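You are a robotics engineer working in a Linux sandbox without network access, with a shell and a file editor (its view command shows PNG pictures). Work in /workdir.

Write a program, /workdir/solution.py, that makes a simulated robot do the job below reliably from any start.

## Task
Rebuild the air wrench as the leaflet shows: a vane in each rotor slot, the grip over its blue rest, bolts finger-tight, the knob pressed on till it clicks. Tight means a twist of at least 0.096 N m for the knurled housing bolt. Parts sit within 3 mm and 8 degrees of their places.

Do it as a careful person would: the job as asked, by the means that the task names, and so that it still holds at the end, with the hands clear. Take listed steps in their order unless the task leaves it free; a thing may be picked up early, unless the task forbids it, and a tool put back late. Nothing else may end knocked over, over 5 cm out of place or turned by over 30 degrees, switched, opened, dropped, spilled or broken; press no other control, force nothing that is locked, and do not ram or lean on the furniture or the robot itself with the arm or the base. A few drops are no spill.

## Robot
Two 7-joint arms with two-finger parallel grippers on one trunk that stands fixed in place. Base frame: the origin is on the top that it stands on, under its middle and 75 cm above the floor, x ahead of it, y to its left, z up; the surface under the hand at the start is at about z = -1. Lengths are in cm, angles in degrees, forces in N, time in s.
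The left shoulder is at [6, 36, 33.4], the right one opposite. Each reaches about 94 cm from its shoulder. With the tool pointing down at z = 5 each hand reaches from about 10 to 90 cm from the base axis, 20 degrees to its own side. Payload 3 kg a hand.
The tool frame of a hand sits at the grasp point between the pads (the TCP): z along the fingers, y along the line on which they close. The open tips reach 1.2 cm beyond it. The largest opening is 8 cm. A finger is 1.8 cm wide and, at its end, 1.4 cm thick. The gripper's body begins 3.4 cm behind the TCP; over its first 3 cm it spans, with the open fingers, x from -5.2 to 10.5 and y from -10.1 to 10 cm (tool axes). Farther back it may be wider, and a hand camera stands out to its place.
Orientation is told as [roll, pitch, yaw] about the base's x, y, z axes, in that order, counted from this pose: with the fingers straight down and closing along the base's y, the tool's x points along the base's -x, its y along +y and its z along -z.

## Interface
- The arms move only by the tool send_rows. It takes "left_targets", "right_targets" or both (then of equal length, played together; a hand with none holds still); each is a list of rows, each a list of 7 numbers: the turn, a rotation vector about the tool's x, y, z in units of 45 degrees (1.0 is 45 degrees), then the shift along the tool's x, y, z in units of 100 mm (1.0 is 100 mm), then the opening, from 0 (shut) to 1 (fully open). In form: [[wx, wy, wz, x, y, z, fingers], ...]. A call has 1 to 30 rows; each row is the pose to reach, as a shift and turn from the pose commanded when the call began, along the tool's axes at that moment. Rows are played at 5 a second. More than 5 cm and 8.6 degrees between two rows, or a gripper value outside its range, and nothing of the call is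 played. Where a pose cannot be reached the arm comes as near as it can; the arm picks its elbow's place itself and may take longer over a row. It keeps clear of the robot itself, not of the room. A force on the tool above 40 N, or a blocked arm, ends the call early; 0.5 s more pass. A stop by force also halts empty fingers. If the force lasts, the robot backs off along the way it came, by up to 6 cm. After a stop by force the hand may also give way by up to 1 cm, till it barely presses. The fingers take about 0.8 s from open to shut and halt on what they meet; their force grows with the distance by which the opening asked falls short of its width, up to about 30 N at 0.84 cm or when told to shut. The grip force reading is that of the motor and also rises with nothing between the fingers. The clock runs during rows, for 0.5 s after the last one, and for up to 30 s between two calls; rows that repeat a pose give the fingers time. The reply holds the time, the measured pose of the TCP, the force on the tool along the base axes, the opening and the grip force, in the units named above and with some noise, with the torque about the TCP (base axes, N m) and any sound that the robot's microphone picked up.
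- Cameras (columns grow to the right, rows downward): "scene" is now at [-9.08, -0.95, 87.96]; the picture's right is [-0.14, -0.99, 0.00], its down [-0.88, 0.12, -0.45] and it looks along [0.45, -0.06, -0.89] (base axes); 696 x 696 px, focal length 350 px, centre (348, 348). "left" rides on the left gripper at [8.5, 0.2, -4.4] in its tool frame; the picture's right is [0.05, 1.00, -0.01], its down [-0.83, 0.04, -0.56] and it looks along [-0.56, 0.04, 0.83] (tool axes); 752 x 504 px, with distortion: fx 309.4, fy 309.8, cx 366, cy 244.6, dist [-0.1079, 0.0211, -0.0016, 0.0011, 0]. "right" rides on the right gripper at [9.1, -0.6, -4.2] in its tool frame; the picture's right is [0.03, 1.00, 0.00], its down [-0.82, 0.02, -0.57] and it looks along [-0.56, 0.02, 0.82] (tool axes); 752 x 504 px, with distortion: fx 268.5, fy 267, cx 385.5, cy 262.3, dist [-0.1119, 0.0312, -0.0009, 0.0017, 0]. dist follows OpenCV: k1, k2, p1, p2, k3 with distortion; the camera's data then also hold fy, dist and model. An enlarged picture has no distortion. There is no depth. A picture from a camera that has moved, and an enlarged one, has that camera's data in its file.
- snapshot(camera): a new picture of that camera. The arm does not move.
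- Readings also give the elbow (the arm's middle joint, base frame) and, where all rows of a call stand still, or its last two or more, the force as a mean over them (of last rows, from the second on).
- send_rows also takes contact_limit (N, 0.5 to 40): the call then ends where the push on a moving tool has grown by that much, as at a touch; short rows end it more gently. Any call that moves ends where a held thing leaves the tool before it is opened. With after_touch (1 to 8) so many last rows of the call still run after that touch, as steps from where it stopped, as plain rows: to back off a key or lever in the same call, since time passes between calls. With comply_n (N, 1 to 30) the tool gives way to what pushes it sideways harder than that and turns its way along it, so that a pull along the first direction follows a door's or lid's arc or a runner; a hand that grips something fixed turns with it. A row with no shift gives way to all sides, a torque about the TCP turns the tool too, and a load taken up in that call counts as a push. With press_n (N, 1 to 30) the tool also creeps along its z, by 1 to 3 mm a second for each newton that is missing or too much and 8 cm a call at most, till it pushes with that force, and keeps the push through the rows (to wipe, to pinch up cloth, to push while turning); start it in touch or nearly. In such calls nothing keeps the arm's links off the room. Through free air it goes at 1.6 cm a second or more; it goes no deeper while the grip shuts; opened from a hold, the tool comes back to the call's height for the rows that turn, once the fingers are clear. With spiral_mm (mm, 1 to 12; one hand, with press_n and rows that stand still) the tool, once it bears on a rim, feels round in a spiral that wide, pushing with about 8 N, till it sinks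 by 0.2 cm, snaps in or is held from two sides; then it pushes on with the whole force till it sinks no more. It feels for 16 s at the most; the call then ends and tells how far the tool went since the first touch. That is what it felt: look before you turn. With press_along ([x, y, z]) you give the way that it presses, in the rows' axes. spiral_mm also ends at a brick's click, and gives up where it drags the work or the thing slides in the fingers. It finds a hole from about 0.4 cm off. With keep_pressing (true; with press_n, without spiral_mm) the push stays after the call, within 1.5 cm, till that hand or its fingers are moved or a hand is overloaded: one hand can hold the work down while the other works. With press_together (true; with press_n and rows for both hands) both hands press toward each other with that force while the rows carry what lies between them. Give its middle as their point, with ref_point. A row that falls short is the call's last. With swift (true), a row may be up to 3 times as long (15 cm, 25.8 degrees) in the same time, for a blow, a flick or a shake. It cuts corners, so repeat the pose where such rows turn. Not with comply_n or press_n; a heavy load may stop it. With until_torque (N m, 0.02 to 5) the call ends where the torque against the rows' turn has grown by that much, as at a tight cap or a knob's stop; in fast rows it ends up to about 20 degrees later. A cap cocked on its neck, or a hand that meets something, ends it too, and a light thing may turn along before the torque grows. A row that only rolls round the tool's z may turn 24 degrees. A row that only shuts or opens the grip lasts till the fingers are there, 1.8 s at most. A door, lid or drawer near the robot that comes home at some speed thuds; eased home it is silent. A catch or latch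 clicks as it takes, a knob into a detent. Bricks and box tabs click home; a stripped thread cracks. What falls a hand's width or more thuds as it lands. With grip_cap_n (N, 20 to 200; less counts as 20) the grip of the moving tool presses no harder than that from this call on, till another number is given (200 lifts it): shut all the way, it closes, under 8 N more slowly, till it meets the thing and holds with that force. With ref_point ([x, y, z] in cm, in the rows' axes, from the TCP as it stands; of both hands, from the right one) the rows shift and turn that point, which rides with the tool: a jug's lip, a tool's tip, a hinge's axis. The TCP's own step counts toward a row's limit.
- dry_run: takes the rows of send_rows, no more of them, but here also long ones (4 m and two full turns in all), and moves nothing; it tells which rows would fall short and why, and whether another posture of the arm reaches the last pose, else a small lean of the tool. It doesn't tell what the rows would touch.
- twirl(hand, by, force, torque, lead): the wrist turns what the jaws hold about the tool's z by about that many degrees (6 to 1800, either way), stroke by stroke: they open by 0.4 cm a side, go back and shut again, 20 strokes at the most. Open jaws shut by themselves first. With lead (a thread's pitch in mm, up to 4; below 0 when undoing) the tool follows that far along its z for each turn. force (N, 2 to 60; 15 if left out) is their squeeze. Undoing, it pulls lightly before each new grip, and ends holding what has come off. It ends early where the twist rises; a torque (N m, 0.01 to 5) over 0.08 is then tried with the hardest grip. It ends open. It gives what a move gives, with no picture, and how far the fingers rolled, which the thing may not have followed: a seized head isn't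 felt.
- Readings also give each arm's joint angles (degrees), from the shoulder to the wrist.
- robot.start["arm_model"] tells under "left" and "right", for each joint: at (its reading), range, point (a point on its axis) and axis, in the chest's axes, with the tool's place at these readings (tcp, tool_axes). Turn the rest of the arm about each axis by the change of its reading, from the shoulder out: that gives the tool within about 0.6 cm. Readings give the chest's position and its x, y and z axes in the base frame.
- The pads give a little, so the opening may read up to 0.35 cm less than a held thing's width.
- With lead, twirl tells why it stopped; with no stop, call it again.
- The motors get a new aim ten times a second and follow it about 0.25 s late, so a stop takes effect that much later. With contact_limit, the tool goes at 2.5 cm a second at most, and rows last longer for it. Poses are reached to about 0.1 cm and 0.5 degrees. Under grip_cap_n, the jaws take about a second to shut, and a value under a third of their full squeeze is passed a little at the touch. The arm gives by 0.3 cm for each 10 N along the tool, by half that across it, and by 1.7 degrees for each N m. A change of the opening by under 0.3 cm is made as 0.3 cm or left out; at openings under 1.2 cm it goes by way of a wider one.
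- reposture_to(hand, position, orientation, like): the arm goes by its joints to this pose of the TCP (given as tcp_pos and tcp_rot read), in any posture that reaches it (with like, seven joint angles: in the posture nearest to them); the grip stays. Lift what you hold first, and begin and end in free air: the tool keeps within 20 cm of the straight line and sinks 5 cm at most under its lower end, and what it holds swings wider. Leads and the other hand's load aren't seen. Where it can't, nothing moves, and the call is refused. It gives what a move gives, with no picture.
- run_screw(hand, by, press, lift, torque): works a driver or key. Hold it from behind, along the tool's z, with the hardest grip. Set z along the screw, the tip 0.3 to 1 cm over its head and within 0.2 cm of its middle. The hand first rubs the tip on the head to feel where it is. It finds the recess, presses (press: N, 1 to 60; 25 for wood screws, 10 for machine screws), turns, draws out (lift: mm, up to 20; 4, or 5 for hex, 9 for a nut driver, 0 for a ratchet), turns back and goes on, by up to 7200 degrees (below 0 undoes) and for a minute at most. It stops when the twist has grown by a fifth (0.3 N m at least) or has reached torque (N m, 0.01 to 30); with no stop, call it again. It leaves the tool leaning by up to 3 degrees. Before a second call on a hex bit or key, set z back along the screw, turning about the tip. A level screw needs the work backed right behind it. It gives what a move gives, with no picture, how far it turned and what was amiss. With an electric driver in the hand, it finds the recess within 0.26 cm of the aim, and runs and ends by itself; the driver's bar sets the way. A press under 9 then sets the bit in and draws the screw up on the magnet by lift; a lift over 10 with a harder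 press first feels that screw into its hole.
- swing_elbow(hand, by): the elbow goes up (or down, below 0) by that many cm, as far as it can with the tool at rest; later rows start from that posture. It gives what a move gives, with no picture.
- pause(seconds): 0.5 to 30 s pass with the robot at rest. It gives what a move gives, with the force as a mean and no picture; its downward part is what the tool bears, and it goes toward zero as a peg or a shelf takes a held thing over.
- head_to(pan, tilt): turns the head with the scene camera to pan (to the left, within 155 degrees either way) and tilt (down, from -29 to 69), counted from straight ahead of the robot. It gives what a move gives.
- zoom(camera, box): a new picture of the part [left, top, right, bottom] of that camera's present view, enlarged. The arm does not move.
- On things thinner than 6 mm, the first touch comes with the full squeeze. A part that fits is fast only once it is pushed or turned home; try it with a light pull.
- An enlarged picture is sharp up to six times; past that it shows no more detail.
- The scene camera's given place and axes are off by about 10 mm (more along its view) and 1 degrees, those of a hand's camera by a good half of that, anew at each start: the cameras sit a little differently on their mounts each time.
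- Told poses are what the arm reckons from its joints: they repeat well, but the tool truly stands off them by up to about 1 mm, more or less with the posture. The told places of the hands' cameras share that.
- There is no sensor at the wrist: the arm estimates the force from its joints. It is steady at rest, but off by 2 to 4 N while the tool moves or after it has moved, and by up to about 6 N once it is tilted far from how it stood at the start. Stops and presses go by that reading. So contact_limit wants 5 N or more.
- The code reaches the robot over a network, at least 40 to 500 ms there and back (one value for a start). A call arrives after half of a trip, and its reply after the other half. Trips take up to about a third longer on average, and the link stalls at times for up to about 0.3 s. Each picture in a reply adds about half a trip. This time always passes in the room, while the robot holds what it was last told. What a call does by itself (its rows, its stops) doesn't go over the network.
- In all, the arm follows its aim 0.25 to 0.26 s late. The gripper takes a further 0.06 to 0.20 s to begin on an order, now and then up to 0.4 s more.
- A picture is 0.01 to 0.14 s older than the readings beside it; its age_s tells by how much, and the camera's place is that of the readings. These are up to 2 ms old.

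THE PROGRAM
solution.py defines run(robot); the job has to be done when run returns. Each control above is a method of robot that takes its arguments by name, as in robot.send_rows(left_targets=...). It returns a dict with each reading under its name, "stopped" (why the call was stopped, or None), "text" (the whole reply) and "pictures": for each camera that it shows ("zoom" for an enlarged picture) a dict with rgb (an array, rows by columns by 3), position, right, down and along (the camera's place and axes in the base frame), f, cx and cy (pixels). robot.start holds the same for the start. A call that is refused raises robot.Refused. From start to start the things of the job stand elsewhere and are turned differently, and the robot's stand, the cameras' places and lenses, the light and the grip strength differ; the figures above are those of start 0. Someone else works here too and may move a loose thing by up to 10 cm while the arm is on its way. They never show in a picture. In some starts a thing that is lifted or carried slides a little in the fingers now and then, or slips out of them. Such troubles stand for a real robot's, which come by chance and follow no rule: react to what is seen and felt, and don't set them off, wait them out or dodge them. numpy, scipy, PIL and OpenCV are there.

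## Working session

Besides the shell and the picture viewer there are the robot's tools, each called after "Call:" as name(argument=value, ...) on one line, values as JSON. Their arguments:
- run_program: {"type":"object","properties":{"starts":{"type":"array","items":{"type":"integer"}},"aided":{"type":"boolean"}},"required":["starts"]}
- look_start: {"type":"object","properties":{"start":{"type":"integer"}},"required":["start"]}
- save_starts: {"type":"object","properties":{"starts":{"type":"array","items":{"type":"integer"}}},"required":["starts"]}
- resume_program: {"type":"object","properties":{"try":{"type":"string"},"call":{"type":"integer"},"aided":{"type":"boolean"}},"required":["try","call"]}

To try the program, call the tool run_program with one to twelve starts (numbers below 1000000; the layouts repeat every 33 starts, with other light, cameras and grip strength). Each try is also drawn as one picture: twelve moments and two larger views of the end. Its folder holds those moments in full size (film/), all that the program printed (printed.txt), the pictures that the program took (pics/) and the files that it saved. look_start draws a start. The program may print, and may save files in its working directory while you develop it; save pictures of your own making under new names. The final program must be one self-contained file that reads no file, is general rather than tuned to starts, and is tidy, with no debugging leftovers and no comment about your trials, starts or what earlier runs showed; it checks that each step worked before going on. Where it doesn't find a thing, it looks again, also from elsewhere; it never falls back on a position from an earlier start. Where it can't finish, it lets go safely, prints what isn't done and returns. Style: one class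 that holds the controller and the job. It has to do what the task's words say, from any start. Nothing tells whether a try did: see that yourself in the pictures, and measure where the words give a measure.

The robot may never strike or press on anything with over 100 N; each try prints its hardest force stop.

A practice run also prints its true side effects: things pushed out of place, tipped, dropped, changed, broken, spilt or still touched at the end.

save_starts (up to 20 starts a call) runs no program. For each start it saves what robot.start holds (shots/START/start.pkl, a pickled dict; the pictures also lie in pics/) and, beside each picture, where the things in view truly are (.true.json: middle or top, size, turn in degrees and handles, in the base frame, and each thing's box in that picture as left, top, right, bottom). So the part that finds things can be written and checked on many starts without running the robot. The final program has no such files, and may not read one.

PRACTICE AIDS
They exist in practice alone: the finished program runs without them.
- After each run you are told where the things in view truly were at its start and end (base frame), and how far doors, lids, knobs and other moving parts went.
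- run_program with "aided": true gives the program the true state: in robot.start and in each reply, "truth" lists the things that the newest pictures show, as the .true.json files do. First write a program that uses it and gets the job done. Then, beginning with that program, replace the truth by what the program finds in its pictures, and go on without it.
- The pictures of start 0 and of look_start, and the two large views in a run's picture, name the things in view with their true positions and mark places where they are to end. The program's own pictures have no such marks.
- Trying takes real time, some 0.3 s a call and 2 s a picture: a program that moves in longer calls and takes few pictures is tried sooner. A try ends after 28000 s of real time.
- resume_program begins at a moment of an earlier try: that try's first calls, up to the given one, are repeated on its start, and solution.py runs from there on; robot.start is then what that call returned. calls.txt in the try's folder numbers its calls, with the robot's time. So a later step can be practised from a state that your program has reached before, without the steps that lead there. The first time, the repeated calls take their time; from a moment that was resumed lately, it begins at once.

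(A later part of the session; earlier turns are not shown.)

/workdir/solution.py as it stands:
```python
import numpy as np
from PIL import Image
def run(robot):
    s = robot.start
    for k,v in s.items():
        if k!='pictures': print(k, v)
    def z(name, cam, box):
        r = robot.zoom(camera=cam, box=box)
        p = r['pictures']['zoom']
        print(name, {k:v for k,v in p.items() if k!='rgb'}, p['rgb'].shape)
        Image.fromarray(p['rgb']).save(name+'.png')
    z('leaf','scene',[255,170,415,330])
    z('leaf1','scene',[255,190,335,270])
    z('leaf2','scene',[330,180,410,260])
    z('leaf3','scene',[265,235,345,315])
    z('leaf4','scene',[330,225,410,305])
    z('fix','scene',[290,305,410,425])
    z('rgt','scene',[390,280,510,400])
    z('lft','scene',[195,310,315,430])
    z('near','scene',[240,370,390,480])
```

```bash
cd /workdir; mkdir -p dev; cat > dev/base0.py <<'EOF'
import numpy as np, cv2, pickle, time
from scipy.spatial.transform import Rotation as Rot
DOWN = np.diag([-1.0, 1.0, -1.0])
def pose(p, R=np.eye(3)):
    T = np.eye(4); T[:3,:3]=R; T[:3,3]=p; return T
def tool(p, yaw=0, pitch=0, roll=0):
    return pose(p, Rot.from_euler('xyz',[roll,pitch,yaw],degrees=True).as_matrix()@DOWN)
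class Dev:
    def __init__(s, robot):
        s.r=robot; s.last=robot.start; s.open={h:s.last[h+'_finger_gap']/8 for h in('left','right')}; s.log=[]
        s.open={h:min(1,v) for h,v in s.open.items()}
        s.cam={}
        pics=robot.start.get('pictures') or {}
        for c in ('left','right','scene'):
            if c in pics: p=pics[c]
            else:
                s.last=robot.snapshot(camera=c); p=s.last['pictures'][c]
            C=pose(p['position'],np.array([p['right'],p['down'],p['along']]).T)
            s.cam[c]=(p, C if c=='scene' else np.linalg.inv(s.tcp(c))@C)
    def tcp(s,h):
        r=s.last[h+'_tcp_rot']; return tool(s.last[h+'_tcp_pos'],r[2],r[1],r[0])
    def move(s,h,*goals,gap=None,step=4.0,turn=8.0,hold=0,quiet=False,**kw):
        T0=s.tcp(h); A=T0; rows=[]
        if gap is not None: s.open[h]=gap/8
        for B in goals:
            rv=Rot.from_matrix(A[:3,:3].T@B[:3,:3]).as_rotvec(); d=B[:3,3]-A[:3,3]
            n=int(max(1,np.ceil(np.linalg.norm(d)/step),np.ceil(np.degrees(np.linalg.norm(rv))/turn)))
            for k in range(1,n+1):
                T=pose(A[:3,3]+d*k/n, A[:3,:3]@Rot.from_rotvec(rv*k/n).as_matrix())
                rows.append(T)
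            A=B
        if not rows: rows=[T0]
        rows+= [rows[-1]]*hold
        for i in range(0,len(rows),30):
            out=[]
            for T in rows[i:i+30]:
                D=np.linalg.inv(T0)@T
                out.append([*map(float,Rot.from_matrix(D[:3,:3]).as_rotvec(degrees=True)/45),*map(float,D[:3,3]/10),s.open[h]])
            t=time.time()
            s.last=s.r.send_rows(**{h+'_targets':out},**kw)
            T0=rows[i:i+30][-1]
            E=s.tcp(h)
            if not quiet or s.last['stopped']: print('move',h,len(out),'clk',s.last['clock'],'wall %.1f'%(time.time()-t),'at',s.last[h+'_tcp_pos'],s.last[h+'_tcp_rot'],'err',np.round(E[:3,3]-T0[:3,3],2),'F',s.last[h+'_ft_force'],'gap',s.last[h+'_finger_gap'],s.last[h+'_gripper_force'],s.last['stopped'],list(s.last['pictures']))
            if s.last['stopped']: break
        return s.last
    def zoom(s,c,P,rad,name):
        p,M=s.cam[c]; C=M if c=='scene' else s.tcp(c)@M
        q=C[:3,:3].T@(np.array(P)-C[:3,3]); u=p['f']*q[0]/q[2]+p['cx']; v=p['f']*q[1]/q[2]+p['cy']; r=p['f']*rad/q[2]
        H,W=p['rgb'].shape[:2]; a=W/H
        box=[int(max(0,u-r*a)),int(max(0,v-r)),int(min(W,u+r*a)),int(min(H,v+r))]
        return s.box(c,box,name)
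    def box(s,c,box,name):
        t=time.time()
        s.last=s.r.zoom(camera=c,box=box); z=s.last['pictures']['zoom']
        print('zoom',name,box,'wall %.1f'%(time.time()-t),z['rgb'].shape,z['f'],z['cx'],z['cy'])
        s.keep(name,z,c); return z
    def snap(s,c,name):
        s.last=s.r.snapshot(camera=c); s.keep(name,s.last['pictures'][c],c)
    def keep(s,name,z,c):
        cv2.imwrite(name+'.png',z['rgb'][...,::-1])
        pickle.dump(dict(cam=c,pic={k:v for k,v in z.items() if k!='rgb'},read={k:v for k,v in s.last.items() if k!='pictures'}),open(name+'.pkl','wb'))
EOF
cat dev/base0.py > solution.py; cat >> solution.py <<'EOF'
def run(robot):
    d=Dev(robot)
    F=np.array([35.5,-9.0,4.5])
    d.move('left',tool([50,30,30]))
    d.move('right',tool([36,-15,30],20))
    print(d.last['text'])
    for i,yaw in enumerate([0,60,120,180]):
        T=tool(F+[0,0,7],yaw)
        d.move('right',T); d.move('right',T)
        if i==0: d.snap('right','full0')
        d.zoom('right',F,4.6,f'fix{i}')
        print(d.last['right_joint angles'])
    print(d.last['text'])
    r=robot.dry_run(right_targets=[[0,0,-2,0,0,0,1]]); print(r)
    r=robot.dry_run(right_targets=[[0,0,1,0,0,0,1],[0,0,1,7,0,0,1]]); print(r)
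    d.move('right',tool([30,-10,30],90))
    d.move('right',tool([30,-5,30],0))
    d.zoom('scene',[30,-5,35],16,'hand0')
EOF
```

```text
(no output)
```

Call:
run_program(starts=[0], aided=true)

```text
start 0: the program crashed; ended at 8 s after 5 calls; force stops 0; side effects: none; picture: runs/003_start0/film.png
truly, at the start (base frame, cm): motor bearing middle [46.7, -7.4, -0.6], turned 27.0 degrees; brass front plate middle [11.9, 19.6, -0.6], turned 41.0 degrees; slotted rotor middle [16.6, -8.5, 3.1], turned -165.0 degrees; dark motor cylinder middle [33.9, 19.8, 1.2], turned 50.0 degrees; silver rear plate middle [44.1, -22.0, -0.2], turned -133.0 degrees; motor bearing middle [12.1, 3.9, -0.6], turned -154.0 degrees; teal wrench housing middle [46.3, -42.9, 1.8], turned 119.0 degrees; black back cover middle [29.1, 29.2, 0.3], turned -3.0 degrees; knurled housing bolt middle [25.1, -32.1, 3.9], turned -91.0 degrees; knurled housing bolt middle [25.1, -36.1, 3.9], turned -91.0 degrees; knurled housing bolt middle [25.0, -40.1, 3.9], turned -91.0 degrees; red power knob middle [46.8, 14.2, -0.2], turned 126.0 degrees; leaflet middle [64.3, -6.3, 11.9], turned -84.0 degrees
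truly, at the end (base frame, cm): motor bearing middle [46.7, -7.4, -0.6], turned 27.0 degrees; brass front plate middle [11.9, 19.6, -0.6], turned 41.0 degrees; slotted rotor middle [16.6, -8.5, 3.1], turned -165.0 degrees; dark motor cylinder middle [33.9, 19.8, 1.2], turned 50.0 degrees; rotor vane middle [24.6, 7.2, 1.8], turned -1.0 degrees; rotor vane middle [24.6, 3.7, 1.8], turned -1.0 degrees; rotor vane middle [24.5, 0.3, 1.8], turned -1.0 degrees; rotor vane middle [24.5, -3.2, 1.8], turned -1.0 degrees; rotor vane middle [24.4, -6.7, 1.8], turned -1.0 degrees; rotor vane middle [24.3, -10.2, 1.8], turned -1.0 degrees; silver rear plate middle [44.1, -22.0, -0.2], turned -133.0 degrees; motor bearing middle [12.1, 3.9, -0.6], turned -154.0 degrees; teal wrench housing middle [46.3, -42.9, 1.8], turned 119.0 degrees; black back cover middle [29.1, 29.2, 0.3], turned -3.0 degrees; knurled housing bolt middle [25.1, -32.1, 3.9], turned -91.0 degrees; knurled housing bolt middle [25.1, -36.1, 3.9], turned -91.0 degrees
move left 6 clk 2.1 wall 0.9 at [49.95, 30.03, 30.01] [-0.1, -0.1, 0.0] err [-0.05  0.03  0.01] F [1.3, 1.9, 1.6] gap 8.0 0.0 None []
move right 6 clk 4.2 wall 0.8 at [36.0, -15.03, 30.0] [-0.2, 0.0, 19.7] err [ 0.   -0.03  0.  ] F [1.6, -0.7, -0.2] gap 8.0 0.0 None []
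clock: 4.2
left_tcp_pos: [49.96, 30.02, 30.0]
left_tcp_rot: [0.0, 0.0, 0.0]
left_ft_force: [1.1, 2.0, 1.5]
left_wrist_torque: [-0.19, 0.04, 0.04]
left_finger_gap: 8.0
left_gripper_force: 0.1
left_joint angles: [9.4, -15.7, -1.5, 140.8, -0.5, 54.8, 8.2]
left_elbow: [5.51, 36.28, 66.1]
right_tcp_pos: [36.0, -15.03, 30.0]
right_tcp_rot: [-0.2, 0.0, 19.7]
right_ft_force: [1.6, -0.7, -0.2]
right_wrist_torque: [0.09, 0.15, 0.28]
right_finger_gap: 8.0
right_gripper_force: 0.0
right_joint angles: [17.3, -31.6, 17.3, 153.3, 10.4, 57.6, 6.8]
right_elbow: [-4.19, -36.59, 64.38]
right joints allow a turn about the tool's z of: [150.0, -270.0]
chest position: [-0.0, -0.01, 33.41]
chest axes: [[1.0, 0.0, 0.0], [0.0, 1.0, 0.0], [0.0, 0.0, 1.0]]
head pan, tilt: [-7.8, 63.1]
move right 5 clk 6.3 wall 0.8 at [35.41, -8.89, 11.52] [0.0, 0.0, 0.4] err [-0.09  0.11  0.02] F [0.5, 0.3, 0.7] gap 8.0 0.0 None []
move right 1 clk 7.4 wall 0.7 at [35.54, -9.02, 11.54] [0.1, 0.0, -0.1] err [ 0.04 -0.02  0.04] F [0.2, 0.1, 0.1] gap 8.0 0.2 None []
Traceback (most recent call last):
  File "solution.py", line 72, in run
    d.zoom('right',F,4.6,f'fix{i}')
    ~~~~~~^^^^^^^^^^^^^^^^^^^^^^^^^
  File "solution.py", line 47, in zoom
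    p,M=s.cam[c]; C=M if c=='scene' else s.tcp(c)@M
                                         ~~~~~^^^
  File "solution.py", line 21, in tcp
    r=s.last[h+'_tcp_rot']; return tool(s.last[h+'_tcp_pos'],r[2],r[1],r[0])
      ~~~~~~^^^^^^^^^^^^^^
KeyError: 'right_tcp_rot'
```

```bash
cd /workdir; python3 - <<'EOF'
import pickle
d=pickle.load(open('runs/003_start0/full0.pkl','rb')); print(d['pic'], {k:v for k,v in d['read'].items() if k!='truth'})
s=open('dev/base0.py').read()
s=s.replace("s.last=robot.snapshot(camera=c); p=s.last['pictures'][c]","p=robot.snapshot(camera=c)['pictures'][c]")
s=s.replace("s.last=s.r.zoom(camera=c,box=box); z=s.last['pictures']['zoom']","s.last={**s.last,**s.r.zoom(camera=c,box=box)}; z=s.last['pictures']['zoom']")
s=s.replace("s.last=s.r.snapshot(camera=c); s.keep","s.last={**s.last,**s.r.snapshot(camera=c)}; s.keep")
s=s.replace("s.r=robot; s.last=robot.start;","s.r=robot; s.last=robot.start if 'left_tcp_pos' in robot.start else robot.pause(seconds=0.5);")
open('dev/base0.py','w').write(s)
t=open('solution.py').read(); open('solution.py','w').write(s+t[t.index('def run'):])
EOF
```

```text
{'position': array([26.4 , -9.53, 15.7 ]), 'right': array([-0.028 ,  0.9996,  0.0043]), 'down': array([0.8239, 0.0206, 0.5665]), 'along': array([ 0.5662,  0.0194, -0.8241]), 'f': 268.5, 'cx': 385.5, 'cy': 262.3, 'fy': 267.0, 'dist': array([-0.1119,  0.0312, -0.0009,  0.0017,  0.    ]), 'model': 'radial', 'age_s': 0.08} {'stopped': None, 'text': 'taken', 'taken': ''}
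```

Call:
run_program(starts=[0], aided=true)

```text
start 0: the program ran to its end; ended at 30 s after 20 calls; force stops 0; side effects: none; picture: runs/004_start0/film.png
truly, at the start (base frame, cm): motor bearing middle [46.7, -7.4, -0.6], turned 27.0 degrees; brass front plate middle [11.9, 19.6, -0.6], turned 41.0 degrees; slotted rotor middle [16.6, -8.5, 3.1], turned -165.0 degrees; dark motor cylinder middle [33.9, 19.8, 1.2], turned 50.0 degrees; silver rear plate middle [44.1, -22.0, -0.2], turned -133.0 degrees; motor bearing middle [12.1, 3.9, -0.6], turned -154.0 degrees; teal wrench housing middle [46.3, -42.9, 1.8], turned 119.0 degrees; black back cover middle [29.1, 29.2, 0.3], turned -3.0 degrees; knurled housing bolt middle [25.1, -32.1, 3.9], turned -91.0 degrees; knurled housing bolt middle [25.1, -36.1, 3.9], turned -91.0 degrees; knurled housing bolt middle [25.0, -40.1, 3.9], turned -91.0 degrees; red power knob middle [46.8, 14.2, -0.2], turned 126.0 degrees; leaflet middle [64.3, -6.3, 11.9], turned -84.0 degrees
truly, at the end (base frame, cm): motor bearing middle [46.7, -7.4, -0.6], turned 27.0 degrees; dowel pin middle [22.1, -27.4, 2.3], turned -106.0 degrees; brass front plate middle [11.9, 19.6, -0.6], turned 41.0 degrees; slotted rotor middle [16.6, -8.5, 3.1], turned -165.0 degrees; dark motor cylinder middle [33.9, 19.8, 1.2], turned 50.0 degrees; rotor vane middle [24.6, 7.2, 1.8], turned -1.0 degrees; rotor vane middle [24.6, 3.7, 1.8], turned -1.0 degrees; rotor vane middle [24.5, 0.3, 1.8], turned -1.0 degrees; rotor vane middle [24.5, -3.2, 1.8], turned -1.0 degrees; rotor vane middle [24.4, -6.7, 1.8], turned -1.0 degrees; rotor vane middle [24.3, -10.2, 1.8], turned -1.0 degrees; silver rear plate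 middle [44.1, -22.0, -0.2], turned -133.0 degrees; motor bearing middle [12.1, 3.9, -0.6], turned -154.0 degrees; teal wrench housing middle [46.3, -42.9, 1.8], turned 119.0 degrees; black back cover middle [29.1, 29.2, 0.3], turned -3.0 degrees; knurled housing bolt middle [25.1, -32.1, 3.9], turned -91.0 degrees
or bearing', 'centre': [46.7, -7.4, -0.6], 'size': [2.8, 2.8, 0.8], 'yaw': 27.0, 'tilt': 0, 'foot_top_z': [-1.0, -0.2]}, {'name': 'brass front plate', 'centre': [11.9, 19.6, -0.6], 'size': [5.6, 5.6, 0.8], 'yaw': 41.0, 'tilt': 0, 'foot_top_z': [-1.0, -0.2]}, {'name': 'slotted rotor', 'centre': [16.6, -8.5, 3.1], 'size': [4.0, 4.0, 8.1], 'yaw': -165.0, 'tilt': 0, 'foot_top_z': [-1.0, 7.2]}, {'name': 'dark motor cylinder', 'centre': [33.9, 19.8, 1.2], 'size': [5.6, 5.6, 4.4], 'yaw': 50.0, 'tilt': 0, 'foot_top_z': [-1.0, 3.4]}, {'name': 'rotor vane', 'centre': [24.6, 7.2, 1.8], 'size': [1.0, 0.3, 4.3], 'yaw': -1.0, 'tilt': 0, 'foot_top_z': [-0.4, 3.9]}, {'name': 'rotor vane', 'centre': [24.6, 3.7, 1.8], 'size': [1.0, 0.3, 4.3], 'yaw': -1.0, 'tilt': 0, 'foot_top_z': [-0.4, 3.9]}, {'name': 'rotor vane', 'centre': [24.5, 0.3, 1.8], 'size': [1.0, 0.3, 4.3], 'yaw': -1.0, 'tilt': 0, 'foot_top_z': [-0.4, 3.9]}, {'name': 'rotor vane', 'centre': [24.5, -3.2, 1.8], 'size': [1.0, 0.3, 4.3], 'yaw': -1.0, 'tilt': 0, 'foot_top_z': [-0.4, 3.9]}, {'name': 'rotor vane', 'centre': [24.4, -6.7, 1.8], 'size': [1.0, 0.3, 4.3], 'yaw': -1.0, 'tilt': 0, 'foot_top_z': [-0.4, 3.9]}, {'name': 'rotor vane', 'centre': [24.3, -10.2, 1.8], 'size': [1.0, 0.3, 4.3], 'yaw': -1.0, 'tilt': 0, 'foot_top_z': [-0.4, 3.9]}, {'name': 'silver rear plate', 'centre': [44.1, -22.0, -0.2], 'size': [5.6, 5.6, 1.6], 'yaw': -133.0, 'tilt': 0, 'foot_top_z': [-1.0, 0.6]}, {'name': 'motor bearing', 'centre': [12.1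, 3.9, -0.6], 'size': [2.8, 2.8, 0.8], 'yaw': -154.0, 'tilt': 0, 'foot_top_z': [-1.0, -0.2]}, {'name': 'teal wrench housing', 'centre': [46.3, -42.9, 1.8], 'size': [20.8, 7.6, 6.6], 'yaw': 119.0, 'tilt': 10, 'foot_top_z': [-3.2, 6.8]}, {'name': 'black back cover', 'centre': [29.1, 29.2, 0.3], 'size': [7.6, 7.6, 2.6], 'yaw': -3.0, 'tilt': 0, 'foot_top_z': [-1.0, 1.6]}, {'name': 'knurled housing bolt', 'centre': [25.1, -32.1, 3.9], 'size': [1.4, 1.4, 9.8], 'yaw': -91.0, 'tilt': 2, 'foot_top_z': [-1.0, 8.9]}, {'name': 'knurled housing bolt', 'centre': [25.1, -36.1, 3.9], 'size': [1.4, 1.4, 9.8], 'yaw': -91.0, 'tilt': 2, 'foot_top_z': [-1.0, 8.9]}], 'pictures': {}}
move right 12 clk 25.8 wall 1.3 at [30.07, -9.96, 30.13] [0.0, -0.1, 90.1] err [0.07 0.04 0.13] F [1.1, 0.2, -0.4] gap 8.0 0.2 None []
move right 12 clk 29.1 wall 1.5 at [30.0, -5.03, 29.91] [-0.4, 0.2, -0.2] err [ 0.   -0.03 -0.09] F [2.2, 0.0, -1.4] gap 8.0 0.0 None []
zoom hand0 [254, 202, 427, 374] wall 0.8 (696, 696, 3) 1408.2 378.2 589.4
```

```bash
cd /workdir; cut -c1-420 runs/004_start0/printed.txt | grep -E "^(move|zoom|\{|\[|right joints)"; cat > dev/tile.py <<'EOF'
import sys,cv2,numpy as np
def tile(files,out,cols=2,scale=1.0,gamma=1.0):
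    ims=[cv2.imread(f) if isinstance(f,str) else f for f in files]
    h=max(i.shape[0] for i in ims); w=max(i.shape[1] for i in ims)
    ims=[cv2.copyMakeBorder(i,0,h-i.shape[0],0,w-i.shape[1],0) for i in ims]
    while len(ims)%cols: ims.append(ims[0]*0)
    m=np.vstack([np.hstack(ims[r:r+cols]) for r in range(0,len(ims),cols)])
    if scale!=1: m=cv2.resize(m,None,fx=scale,fy=scale,interpolation=cv2.INTER_AREA if scale<1 else cv2.INTER_CUBIC)
    if gamma!=1: m=(255*(m/255.)**gamma).astype('u1')
    cv2.imwrite(out,m)
if __name__=='__main__':
    tile(sys.argv[4:],'/workdir/pics/t.png',int(sys.argv[1]),float(sys.argv[2]),float(sys.argv[3]))
EOF
cd runs/004_start0; python3 ../../dev/tile.py 2 1 0.8 fix0.png fix1.png fix2.png fix3.png full0.png hand0.png
```

```text
move left 6 clk 1.9 wall 0.8 at [49.91, 30.05, 29.98] [-0.1, -0.2, 0.0] err [-0.09  0.05 -0.02] F [1.0, 2.2, 1.7] gap 8.0 0.1 None []
move right 6 clk 4.1 wall 0.8 at [36.01, -14.98, 30.06] [-0.3, -0.2, 20.0] err [0.01 0.02 0.06] F [0.7, -1.1, 0.1] gap 8.0 0.0 None []
right joints allow a turn about the tool's z of: [150.0, -270.0]
move right 5 clk 6.2 wall 0.8 at [35.4, -8.95, 11.46] [0.2, 0.5, 0.2] err [-0.1   0.05 -0.04] F [0.7, 0.2, 0.6] gap 8.0 0.0 None []
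move right 1 clk 7.3 wall 0.7 at [35.46, -9.0, 11.46] [0.3, -0.1, -0.3] err [-0.04  0.   -0.04] F [0.0, 0.2, 0.1] gap 8.0 0.0 None []
zoom fix0 [261, 199, 517, 371] wall 0.7 (503, 752, 3) 751.3 366.6 183.4
[11.6, 2.0, 30.4, 156.6, -2.2, 21.5, 44.2]
move right 8 clk 11.2 wall 1.1 at [35.56, -9.01, 11.59] [0.0, 0.2, 60.4] err [ 0.06 -0.01  0.09] F [1.3, 0.7, -0.3] gap 8.0 0.1 None []
move right 1 clk 12.3 wall 0.4 at [35.54, -9.01, 11.45] [0.0, 0.2, 59.7] err [ 0.04 -0.01 -0.05] F [0.7, 0.0, -0.5] gap 8.0 0.1 None []
zoom fix1 [262, 199, 518, 371] wall 0.9 (503, 752, 3) 751.3 363.5 183.4
[9.8, 2.2, 32.0, 156.2, -3.4, 22.1, -14.8]
move right 8 clk 15.4 wall 1.1 at [35.48, -8.98, 11.49] [-0.1, 0.1, 120.1] err [-0.02  0.02 -0.01] F [0.9, -0.4, -0.3] gap 8.0 0.0 None []
move right 1 clk 16.6 wall 0.4 at [35.48, -8.98, 11.49] [-0.1, 0.1, 119.9] err [-0.02  0.02 -0.01] F [0.8, -0.4, -0.3] gap 8.0 0.1 None []
zoom fix2 [262, 198, 518, 370] wall 0.8 (503, 752, 3) 751.3 363.3 186.5
[7.8, 2.1, 34.0, 156.4, -3.4, 21.7, -74.9]
move right 8 clk 19.8 wall 1.2 at [35.46, -9.06, 11.49] [-0.1, 0.1, -179.9] err [-0.04 -0.06 -0.01] F [1.5, -0.6, -0.4] gap 8.0 0.1 None []
move right 1 clk 21.0 wall 0.7 at [35.5, -8.98, 11.49] [-0.1, 0.1, 179.9] err [ 0.    0.02 -0.01] F [1.7, -1.0, -0.7] gap 8.0 0.1 None []
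zoom fix3 [262, 198, 518, 370] wall 0.7 (503, 752, 3) 751.3 363.3 186.5
[5.8, 2.1, 36.0, 156.4, -3.3, 21.8, -135.0]
{'stopped': None, 'text': 'every row is in reach', 'every row is in reach': '', 'truth': [{'name': 'motor bearing', 'centre': [46.7, -7.4, -0.6], 'size': [2.8, 2.8, 0.8], 'yaw': 27.0, 'tilt': 0, 'foot_top_z': [-1.0, -0.2]}, {'name': 'brass front plate', 'centre': [11.9, 19.6, -0.6], 'size': [5.6, 5.6, 0.8], 'yaw': 41.0, 'tilt': 0, 'foot_top_z': [-1.0, -0.2]}, {'name': 'slotted rotor', 'centre': [16.6, -8.5, 3.1], 'si
{'stopped': None, 'text': 'right hand would fall short: row 2 (row 2: the arm is stretched; short by 23.5 cm and 0.0 degrees; no clear posture reaches the last pose from here)', 'right hand would fall short': 'row 2 (row 2: the arm is stretched; short by 23.5 cm and 0.0 degrees; no clear posture reaches the last pose from here)', 'truth': [{'name': 'motor bearing', 'centre': [46.7, -7.4, -0.6], 'size': [2.8, 2.8, 0.8
move right 12 clk 25.8 wall 1.3 at [30.07, -9.96, 30.13] [0.0, -0.1, 90.1] err [0.07 0.04 0.13] F [1.1, 0.2, -0.4] gap 8.0 0.2 None []
move right 12 clk 29.1 wall 1.5 at [30.0, -5.03, 29.91] [-0.4, 0.2, -0.2] err [ 0.   -0.03 -0.09] F [2.2, 0.0, -1.4] gap 8.0 0.0 None []
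zoom hand0 [254, 202, 427, 374] wall 0.8 (696, 696, 3) 1408.2 378.2 589.4
```

View /workdir/pics/t.png

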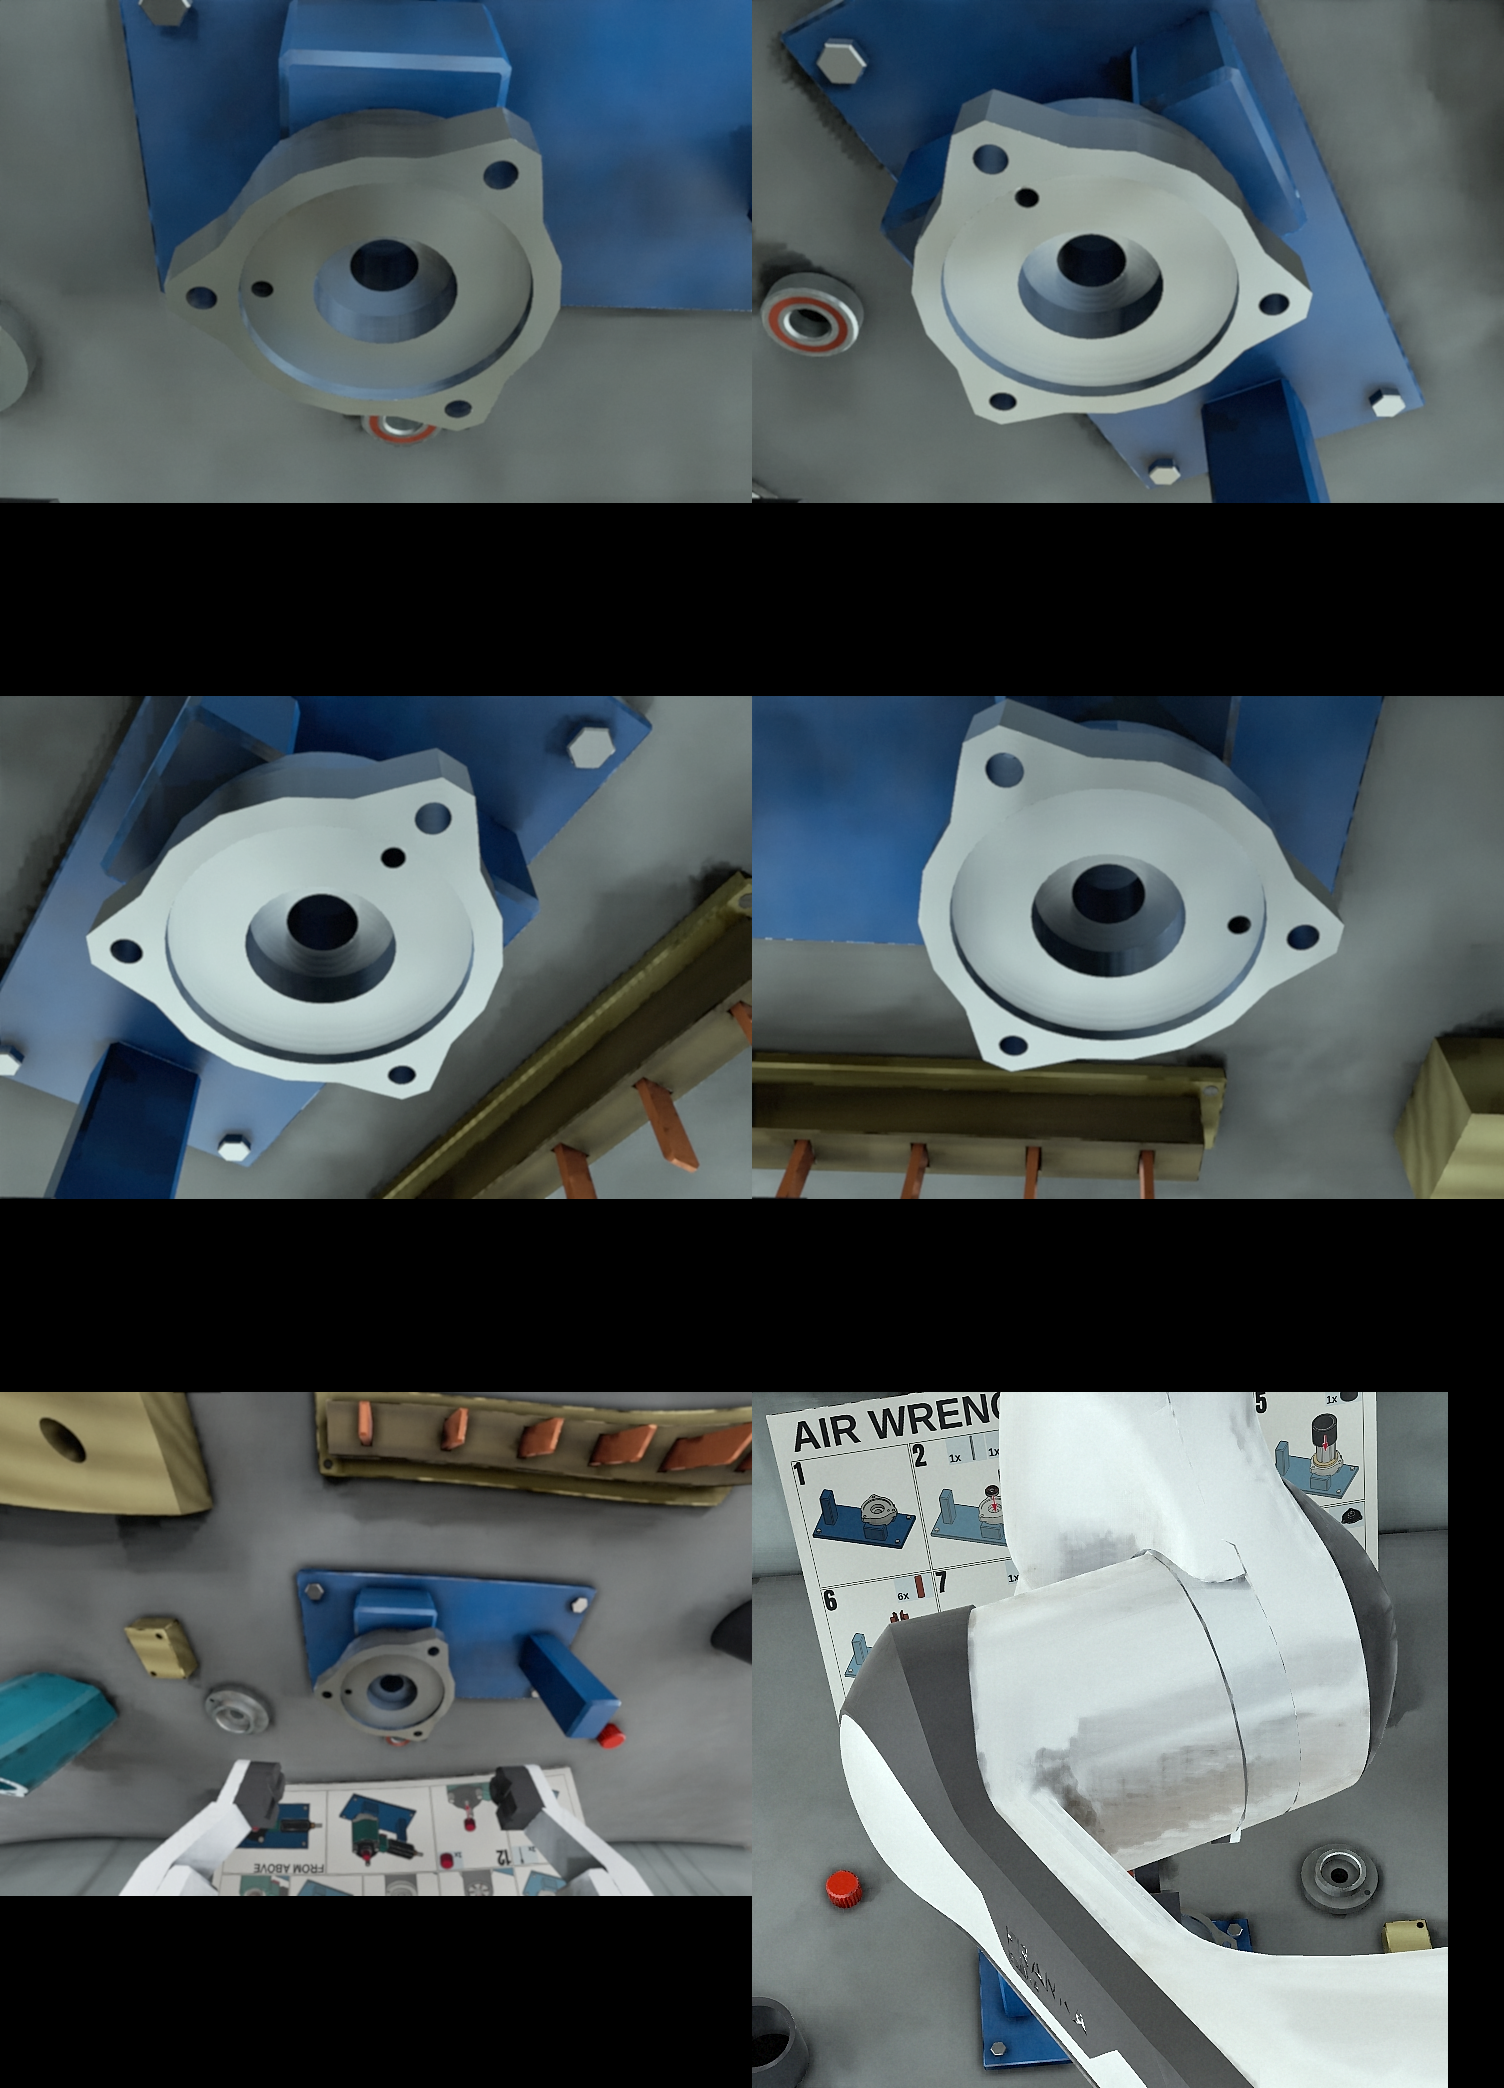

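```bash
cd /workdir
cat dev/base0.py > solution.py; cat >> solution.py <<'EOF'
def rx(a,T):
    T=T.copy(); T[:3,:3]=Rot.from_euler('x',a,degrees=True).as_matrix()@T[:3,:3]; return T
def run(robot):
    d=Dev(robot)
    def view(h,P,yaw,rad,name,dist=19,pitch=0):
        R=tool([0,0,0],yaw,pitch)[:3,:3]; M=d.cam[h][1]
        T=pose(np.array(P)-R@(M[:3,3]+M[:3,2]*dist),R)
        A=d.tcp(h)
        if np.linalg.norm(A[:3,3]-T[:3,3])>12:
            A[2,3]=20; B=T.copy(); B[2,3]=20; d.move(h,A,B,T,hold=1)
        else: d.move(h,T,hold=1)
        d.zoom(h,P,rad,name)
    d.move('left',tool([45,30,30],-45),rx(-50,tool([38,28,24],-90)))
    d.move('right',tool([38,-5,22],90))
    d.zoom('left',[38,-5,30],13,'grip0')
    d.move('right',tool([38,-5,22],0),hold=1)
    d.zoom('left',[36,-5,30],13,'grip1')
    d.move('right',tool([38,8,24],90),gap=2,hold=2)
    d.zoom('left',[38,8,25.5],3.5,'grip2')
    d.move('right',tool([38,8,24],0),hold=2)
    d.zoom('left',[38,8,25.5],3.5,'grip3')
    d.move('right',tool([36,-15,24],0),gap=8)
    d.move('left',tool([38,30,25],-45))
    F=[35.5,-9.0,4.5]
    for i,(yaw,pitch,dist) in enumerate([(0,0,16),(0,25,16),(90,25,20),(90,-15,21),(180,0,24)]): view('right',F,yaw,4.6,f'fix{i}',dist,pitch)
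    view('right',[35.5,-4,3],90,9,'base0',28)
    view('right',[35.5,-4,3],0,9,'base1',28)
    for i,yaw in enumerate([0,90]): view('right',[44.1,-22,0],yaw,3.3,f'rear{i}',21)
    for i,yaw in enumerate([90,20]): view('right',[46.7,-7.4,-.5],yaw,2,f'bear{i}',23)
    for i,yaw in enumerate([90,150]): view('right',[16.6,-8.5,3.5],yaw,4,f'rotor{i}',20)
    for i,yaw in enumerate([170,100]): view('right',[24.4,-6.7,2.5],yaw,3,f'vane{i}',20)
    view('right',[24.4,-1.5,1.5],170,8,f'rack0',24)
    view('right',[24.4,-1.5,1.5],100,9,f'rack1',24)
    view('right',[25,-30,1.5],140,10,f'block0',27)
    view('right',[22.1,-27.4,2.3],120,3.2,f'pin0',21)
    view('right',[25.1,-32.1,6],120,3.2,f'bolt0',17)
    view('right',[25.1,-32.1,6],180,3.2,f'bolt1',17)
    view('right',[22.1,-27.4,2.3],180,3.2,f'pin1',21)
    view('right',[25,-30,1.5],190,9,f'block1',27)
    for i,yaw in enumerate([120,60,0,-60]): view('right',[46.3,-42.9,3],yaw,9,f'hous{i}',24)
    for i,yaw in enumerate([-30,-120]): view('left',[33.9,19.8,2],yaw,4,f'cyl{i}',19)
    for i,yaw in enumerate([-120,-40]): view('left',[29.1,29.2,0],yaw,4.3,f'cover{i}',19)
    for i,yaw in enumerate([-20,-90]): view('left',[46.8,14.2,0],yaw,2,f'knob{i}',21)
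    for i,yaw in enumerate([-120,-180]): view('left',[11.9,19.6,-.5],yaw,3.3,f'front{i}',19)
EOF
```

```text
(no output)
```

Call:
run_program(starts=[0])

```text
start 0: the program ran to its end; ended at 135 s after 81 calls; force stops 0; side effects: none; picture: runs/005_start0/film.png
truly, at the start (base frame, cm): motor bearing middle [46.7, -7.4, -0.6], turned 27.0 degrees; brass front plate middle [11.9, 19.6, -0.6], turned 41.0 degrees; slotted rotor middle [16.6, -8.5, 3.1], turned -165.0 degrees; dark motor cylinder middle [33.9, 19.8, 1.2], turned 50.0 degrees; silver rear plate middle [44.1, -22.0, -0.2], turned -133.0 degrees; motor bearing middle [12.1, 3.9, -0.6], turned -154.0 degrees; teal wrench housing middle [46.3, -42.9, 1.8], turned 119.0 degrees; black back cover middle [29.1, 29.2, 0.3], turned -3.0 degrees; knurled housing bolt middle [25.1, -32.1, 3.9], turned -91.0 degrees; knurled housing bolt middle [25.1, -36.1, 3.9], turned -91.0 degrees; knurled housing bolt middle [25.0, -40.1, 3.9], turned -91.0 degrees; red power knob middle [46.8, 14.2, -0.2], turned 126.0 degrees; leaflet middle [64.3, -6.3, 11.9], turned -84.0 degrees
truly, at the end (base frame, cm): brass front plate middle [11.9, 19.6, -0.6], turned 41.0 degrees; dark motor cylinder middle [33.9, 19.8, 1.2], turned 50.0 degrees; silver rear plate middle [44.1, -22.0, -0.2], turned -133.0 degrees; motor bearing middle [12.1, 3.9, -0.6], turned -154.0 degrees; teal wrench housing middle [46.3, -42.9, 1.8], turned 119.0 degrees; black back cover middle [29.1, 29.2, 0.3], turned -3.0 degrees; knurled housing bolt middle [25.1, -32.1, 3.9], turned -91.0 degrees; knurled housing bolt middle [25.1, -36.1, 3.9], turned -91.0 degrees; knurled housing bolt middle [25.0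, -40.1, 3.9], turned -91.0 degrees; red power knob middle [46.8, 14.2, -0.2], turned 126.0 degrees; leaflet middle [64.3, -6.3, 11.9], turned -84.0 degrees
19.7] err [-0.06 -0.09  0.11] F [1.4, -0.7, 0.0] gap 7.97 0.0 None []
zoom hous0 [235, 162, 534, 362] wall 0.8 (503, 752, 3) 638.2 380.0 251.9
move right 9 clk 106.5 wall 1.2 at [44.02, -46.67, 18.59] [-0.4, 0.2, 60.2] err [0.02 0.05 0.  ] F [2.3, -0.3, 0.3] gap 7.97 0.0 None []
zoom hous1 [236, 161, 536, 363] wall 0.7 (503, 752, 3) 632.0 376.0 251.9
move right 9 clk 109.9 wall 1.1 at [41.88, -42.9, 18.57] [0.5, 0.1, -0.3] err [ 0.04 -0.09 -0.02] F [1.4, -1.0, -0.7] gap 7.97 0.0 None []
zoom hous2 [234, 161, 535, 363] wall 0.8 (503, 752, 3) 631.4 380.0 251.9
move right 9 clk 113.2 wall 1.1 at [44.1, -38.96, 18.6] [-0.3, -0.1, -60.1] err [-0.05  0.04  0.01] F [1.2, -1.0, -1.1] gap 7.97 0.2 None []
zoom hous3 [236, 161, 536, 362] wall 0.7 (503, 752, 3) 635.2 376.0 253.1
move left 8 clk 116.3 wall 1.0 at [31.61, 20.0, 13.38] [0.0, 0.1, -29.7] err [-0.01  0.04 -0.01] F [-0.3, 2.9, 2.5] gap 8.0 0.1 None []
zoom cyl0 [268, 180, 462, 310] wall 0.8 (503, 752, 3) 1179.6 380.3 249.6
move left 13 clk 120.5 wall 1.4 at [34.06, 21.99, 13.38] [-0.1, 0.1, -120.3] err [ 0.   -0.09 -0.01] F [-1.2, 1.1, 0.5] gap 8.0 0.1 None []
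zoom cyl1 [268, 178, 463, 309] wall 0.7 (503, 752, 3) 1170.9 378.4 255.3
move left 4 clk 125.1 wall 1.6 at [30.87, 28.36, 12.03] [0.0, 0.1, -120.2] err [ 1.61 -3.12  0.64] F [-0.6, 1.2, 0.8] gap 8.0 0.1 None []
zoom cover0 [209, 138, 425, 283] wall 0.8 (503, 752, 3) 1035.1 549.7 370.5
move left 12 clk 126.8 wall 0.5 at [30.87, 28.37, 12.0] [-0.1, 0.1, -118.3] err [ 3.99 -1.38  0.61] F [-0.1, 0.3, -0.2] gap 8.0 0.1 None []
zoom cover1 [209, 137, 426, 282] wall 0.7 (503, 752, 3) 1035.0 548.1 374.0
move left 18 clk 128.5 wall 0.6 at [30.86, 28.38, 12.31] [-0.1, 0.1, -118.4] err [-12.59  14.11  -0.73] F [0.0, 0.9, -1.1] gap 8.0 0.0 None []
zoom knob0 [598, 253, 681, 309] wall 0.7 (503, 752, 3) 2206.1 -1755.0 -40.5
move left 10 clk 130.3 wall 0.6 at [30.86, 28.38, 12.3] [-0.1, 0.1, -118.4] err [-14.86  11.01  -0.74] F [-0.1, 0.9, -0.9] gap 8.0 0.1 None []
zoom knob1 [598, 253, 681, 309] wall 0.7 (503, 752, 3) 2206.1 -1755.0 -40.5
move left 11 clk 132.0 wall 0.5 at [30.86, 28.38, 12.3] [-0.1, 0.1, -118.4] err [18.8   6.5   1.41] F [0.0, 1.0, -1.0] gap 8.0 0.0 None []
zoom front0 [152, 328, 262, 402] wall 0.8 (503, 752, 3) 1801.4 1365.1 -496.2
move left 14 clk 133.8 wall 0.6 at [30.86, 28.38, 12.3] [-0.1, 0.1, -118.4] err [16.91  7.78  1.41] F [-0.1, 1.0, -1.0] gap 8.0 0.1 None []
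zoom front1 [152, 328, 262, 402] wall 0.7 (503, 752, 3) 1801.4 1365.1 -496.2
```

```bash
cd /workdir/runs/005_start0; python3 -c "
import pickle
d=pickle.load(open('cover0.pkl','rb'))['read']; print({k:v for k,v in d.items() if 'right' not in k})
d=pickle.load(open('knob0.pkl','rb'))['read']; print({k:v for k,v in d.items() if 'right' not in k and '_' not in k})
"; python3 ../../dev/tile.py 2 1 0.8 grip0.png grip1.png grip2.png grip3.png
```

```text
{'stopped': None, 'text': '3.35 times; it has an f, cx and cy of its own', 'clock': 125.1, 'left_tcp_pos': [30.87, 28.36, 12.03], 'left_tcp_rot': [0.0, 0.1, -120.2], 'left_ft_force': [-0.6, 1.2, 0.8], 'left_wrist_torque': [-0.1, -0.11, 0.14], 'left_finger_gap': 8.0, 'left_gripper_force': 0.1, 'left_joint angles': [-39.0, -70.5, 86.4, 173.8, 84.2, 71.0, -152.6], 'left_elbow': [-11.8, 11.0, 44.42], 'left hand out of reach, approached as far as the arm can': 'row 3 (row 3: joint 4 at its end (1 is at the shoulder); short by 3.6 cm and 0.0 degrees)', "left joints allow a turn about the tool's z of": [50.0, -170.0], 'chest position': [-0.0, -0.01, 33.41], 'chest axes': [[1.0, 0.0, 0.0], [0.0, 1.0, 0.0], [0.0, 0.0, 1.0]], 'head pan, tilt': [-7.8, 63.1], '3.35 times; it has an f, cx and cy of its own': ''}
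{'stopped': None, 'text': '7.13 times; it has an f, cx and cy of its own', 'clock': 128.5, 'left hand out of reach, approached as far as the arm can': "row 1 (row 1: the arm would meet the robot's body; short by 3.8 cm and 0.0 degrees)", "left joints allow a turn about the tool's z of": [50.0, 0.0], 'chest position': [-0.0, -0.01, 33.41], 'chest axes': [[1.0, 0.0, 0.0], [0.0, 1.0, 0.0], [0.0, 0.0, 1.0]], 'head pan, tilt': [-7.8, 63.1], '7.13 times; it has an f, cx and cy of its own': ''}
```

View /workdir/pics/t.png

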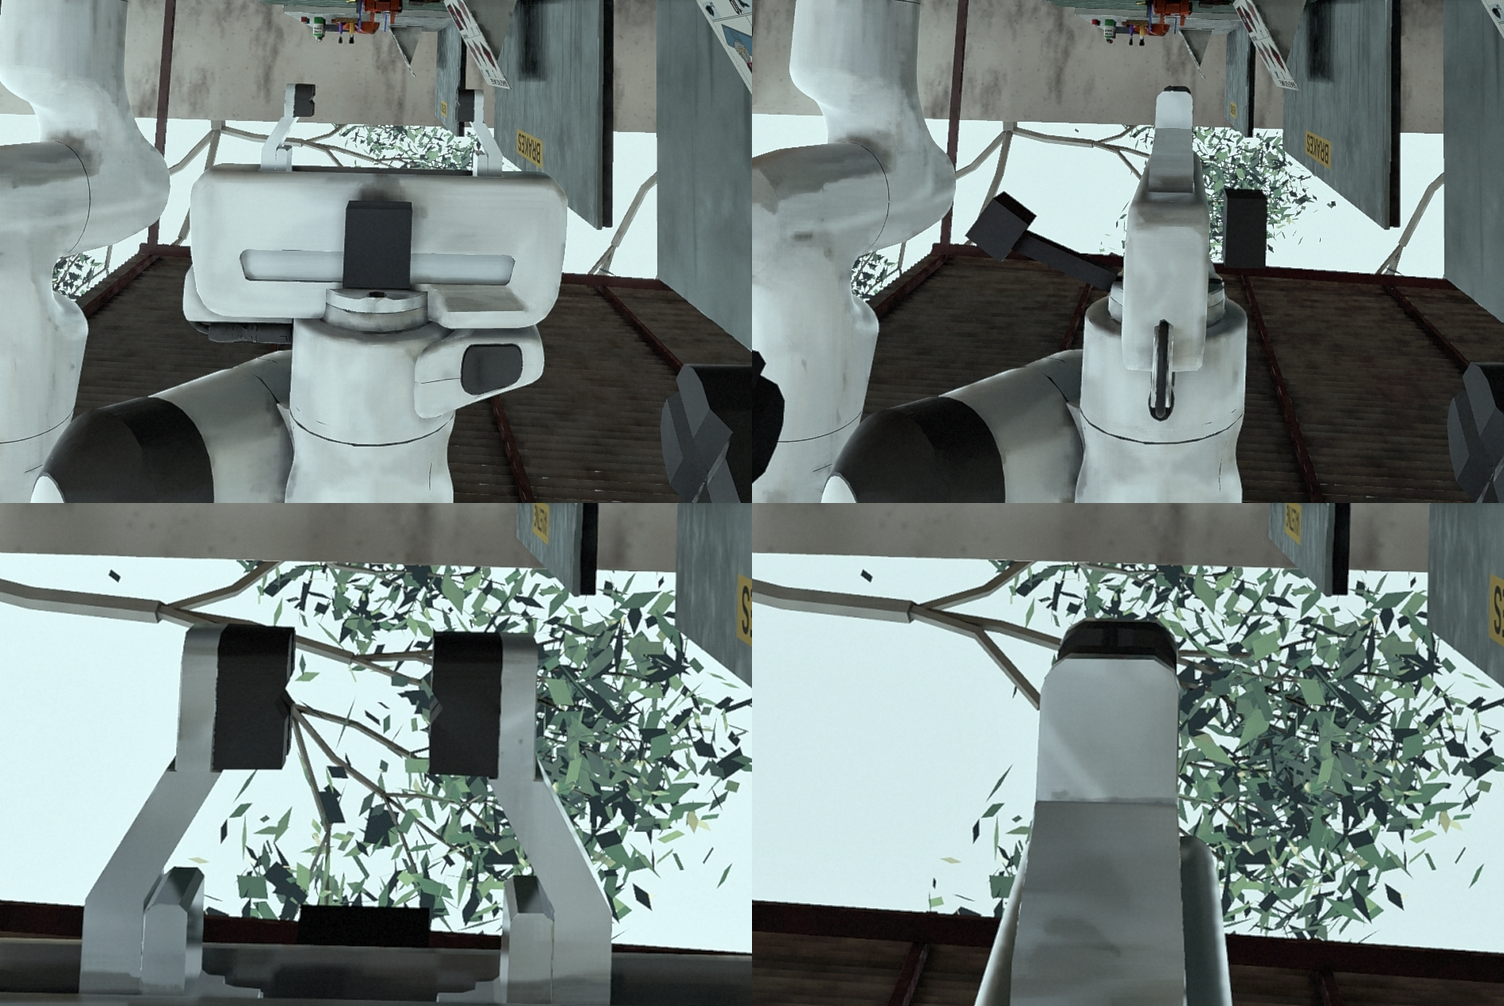

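```bash
cd /workdir/runs/005_start0; python3 ../../dev/tile.py 3 0.8 0.7 rear0.png bear0.png rotor0.png rotor1.png vane1.png rack0.png pin0.png bolt0.png block0.png hous0.png hous1.png cyl0.png
```

```text
(no output)
```

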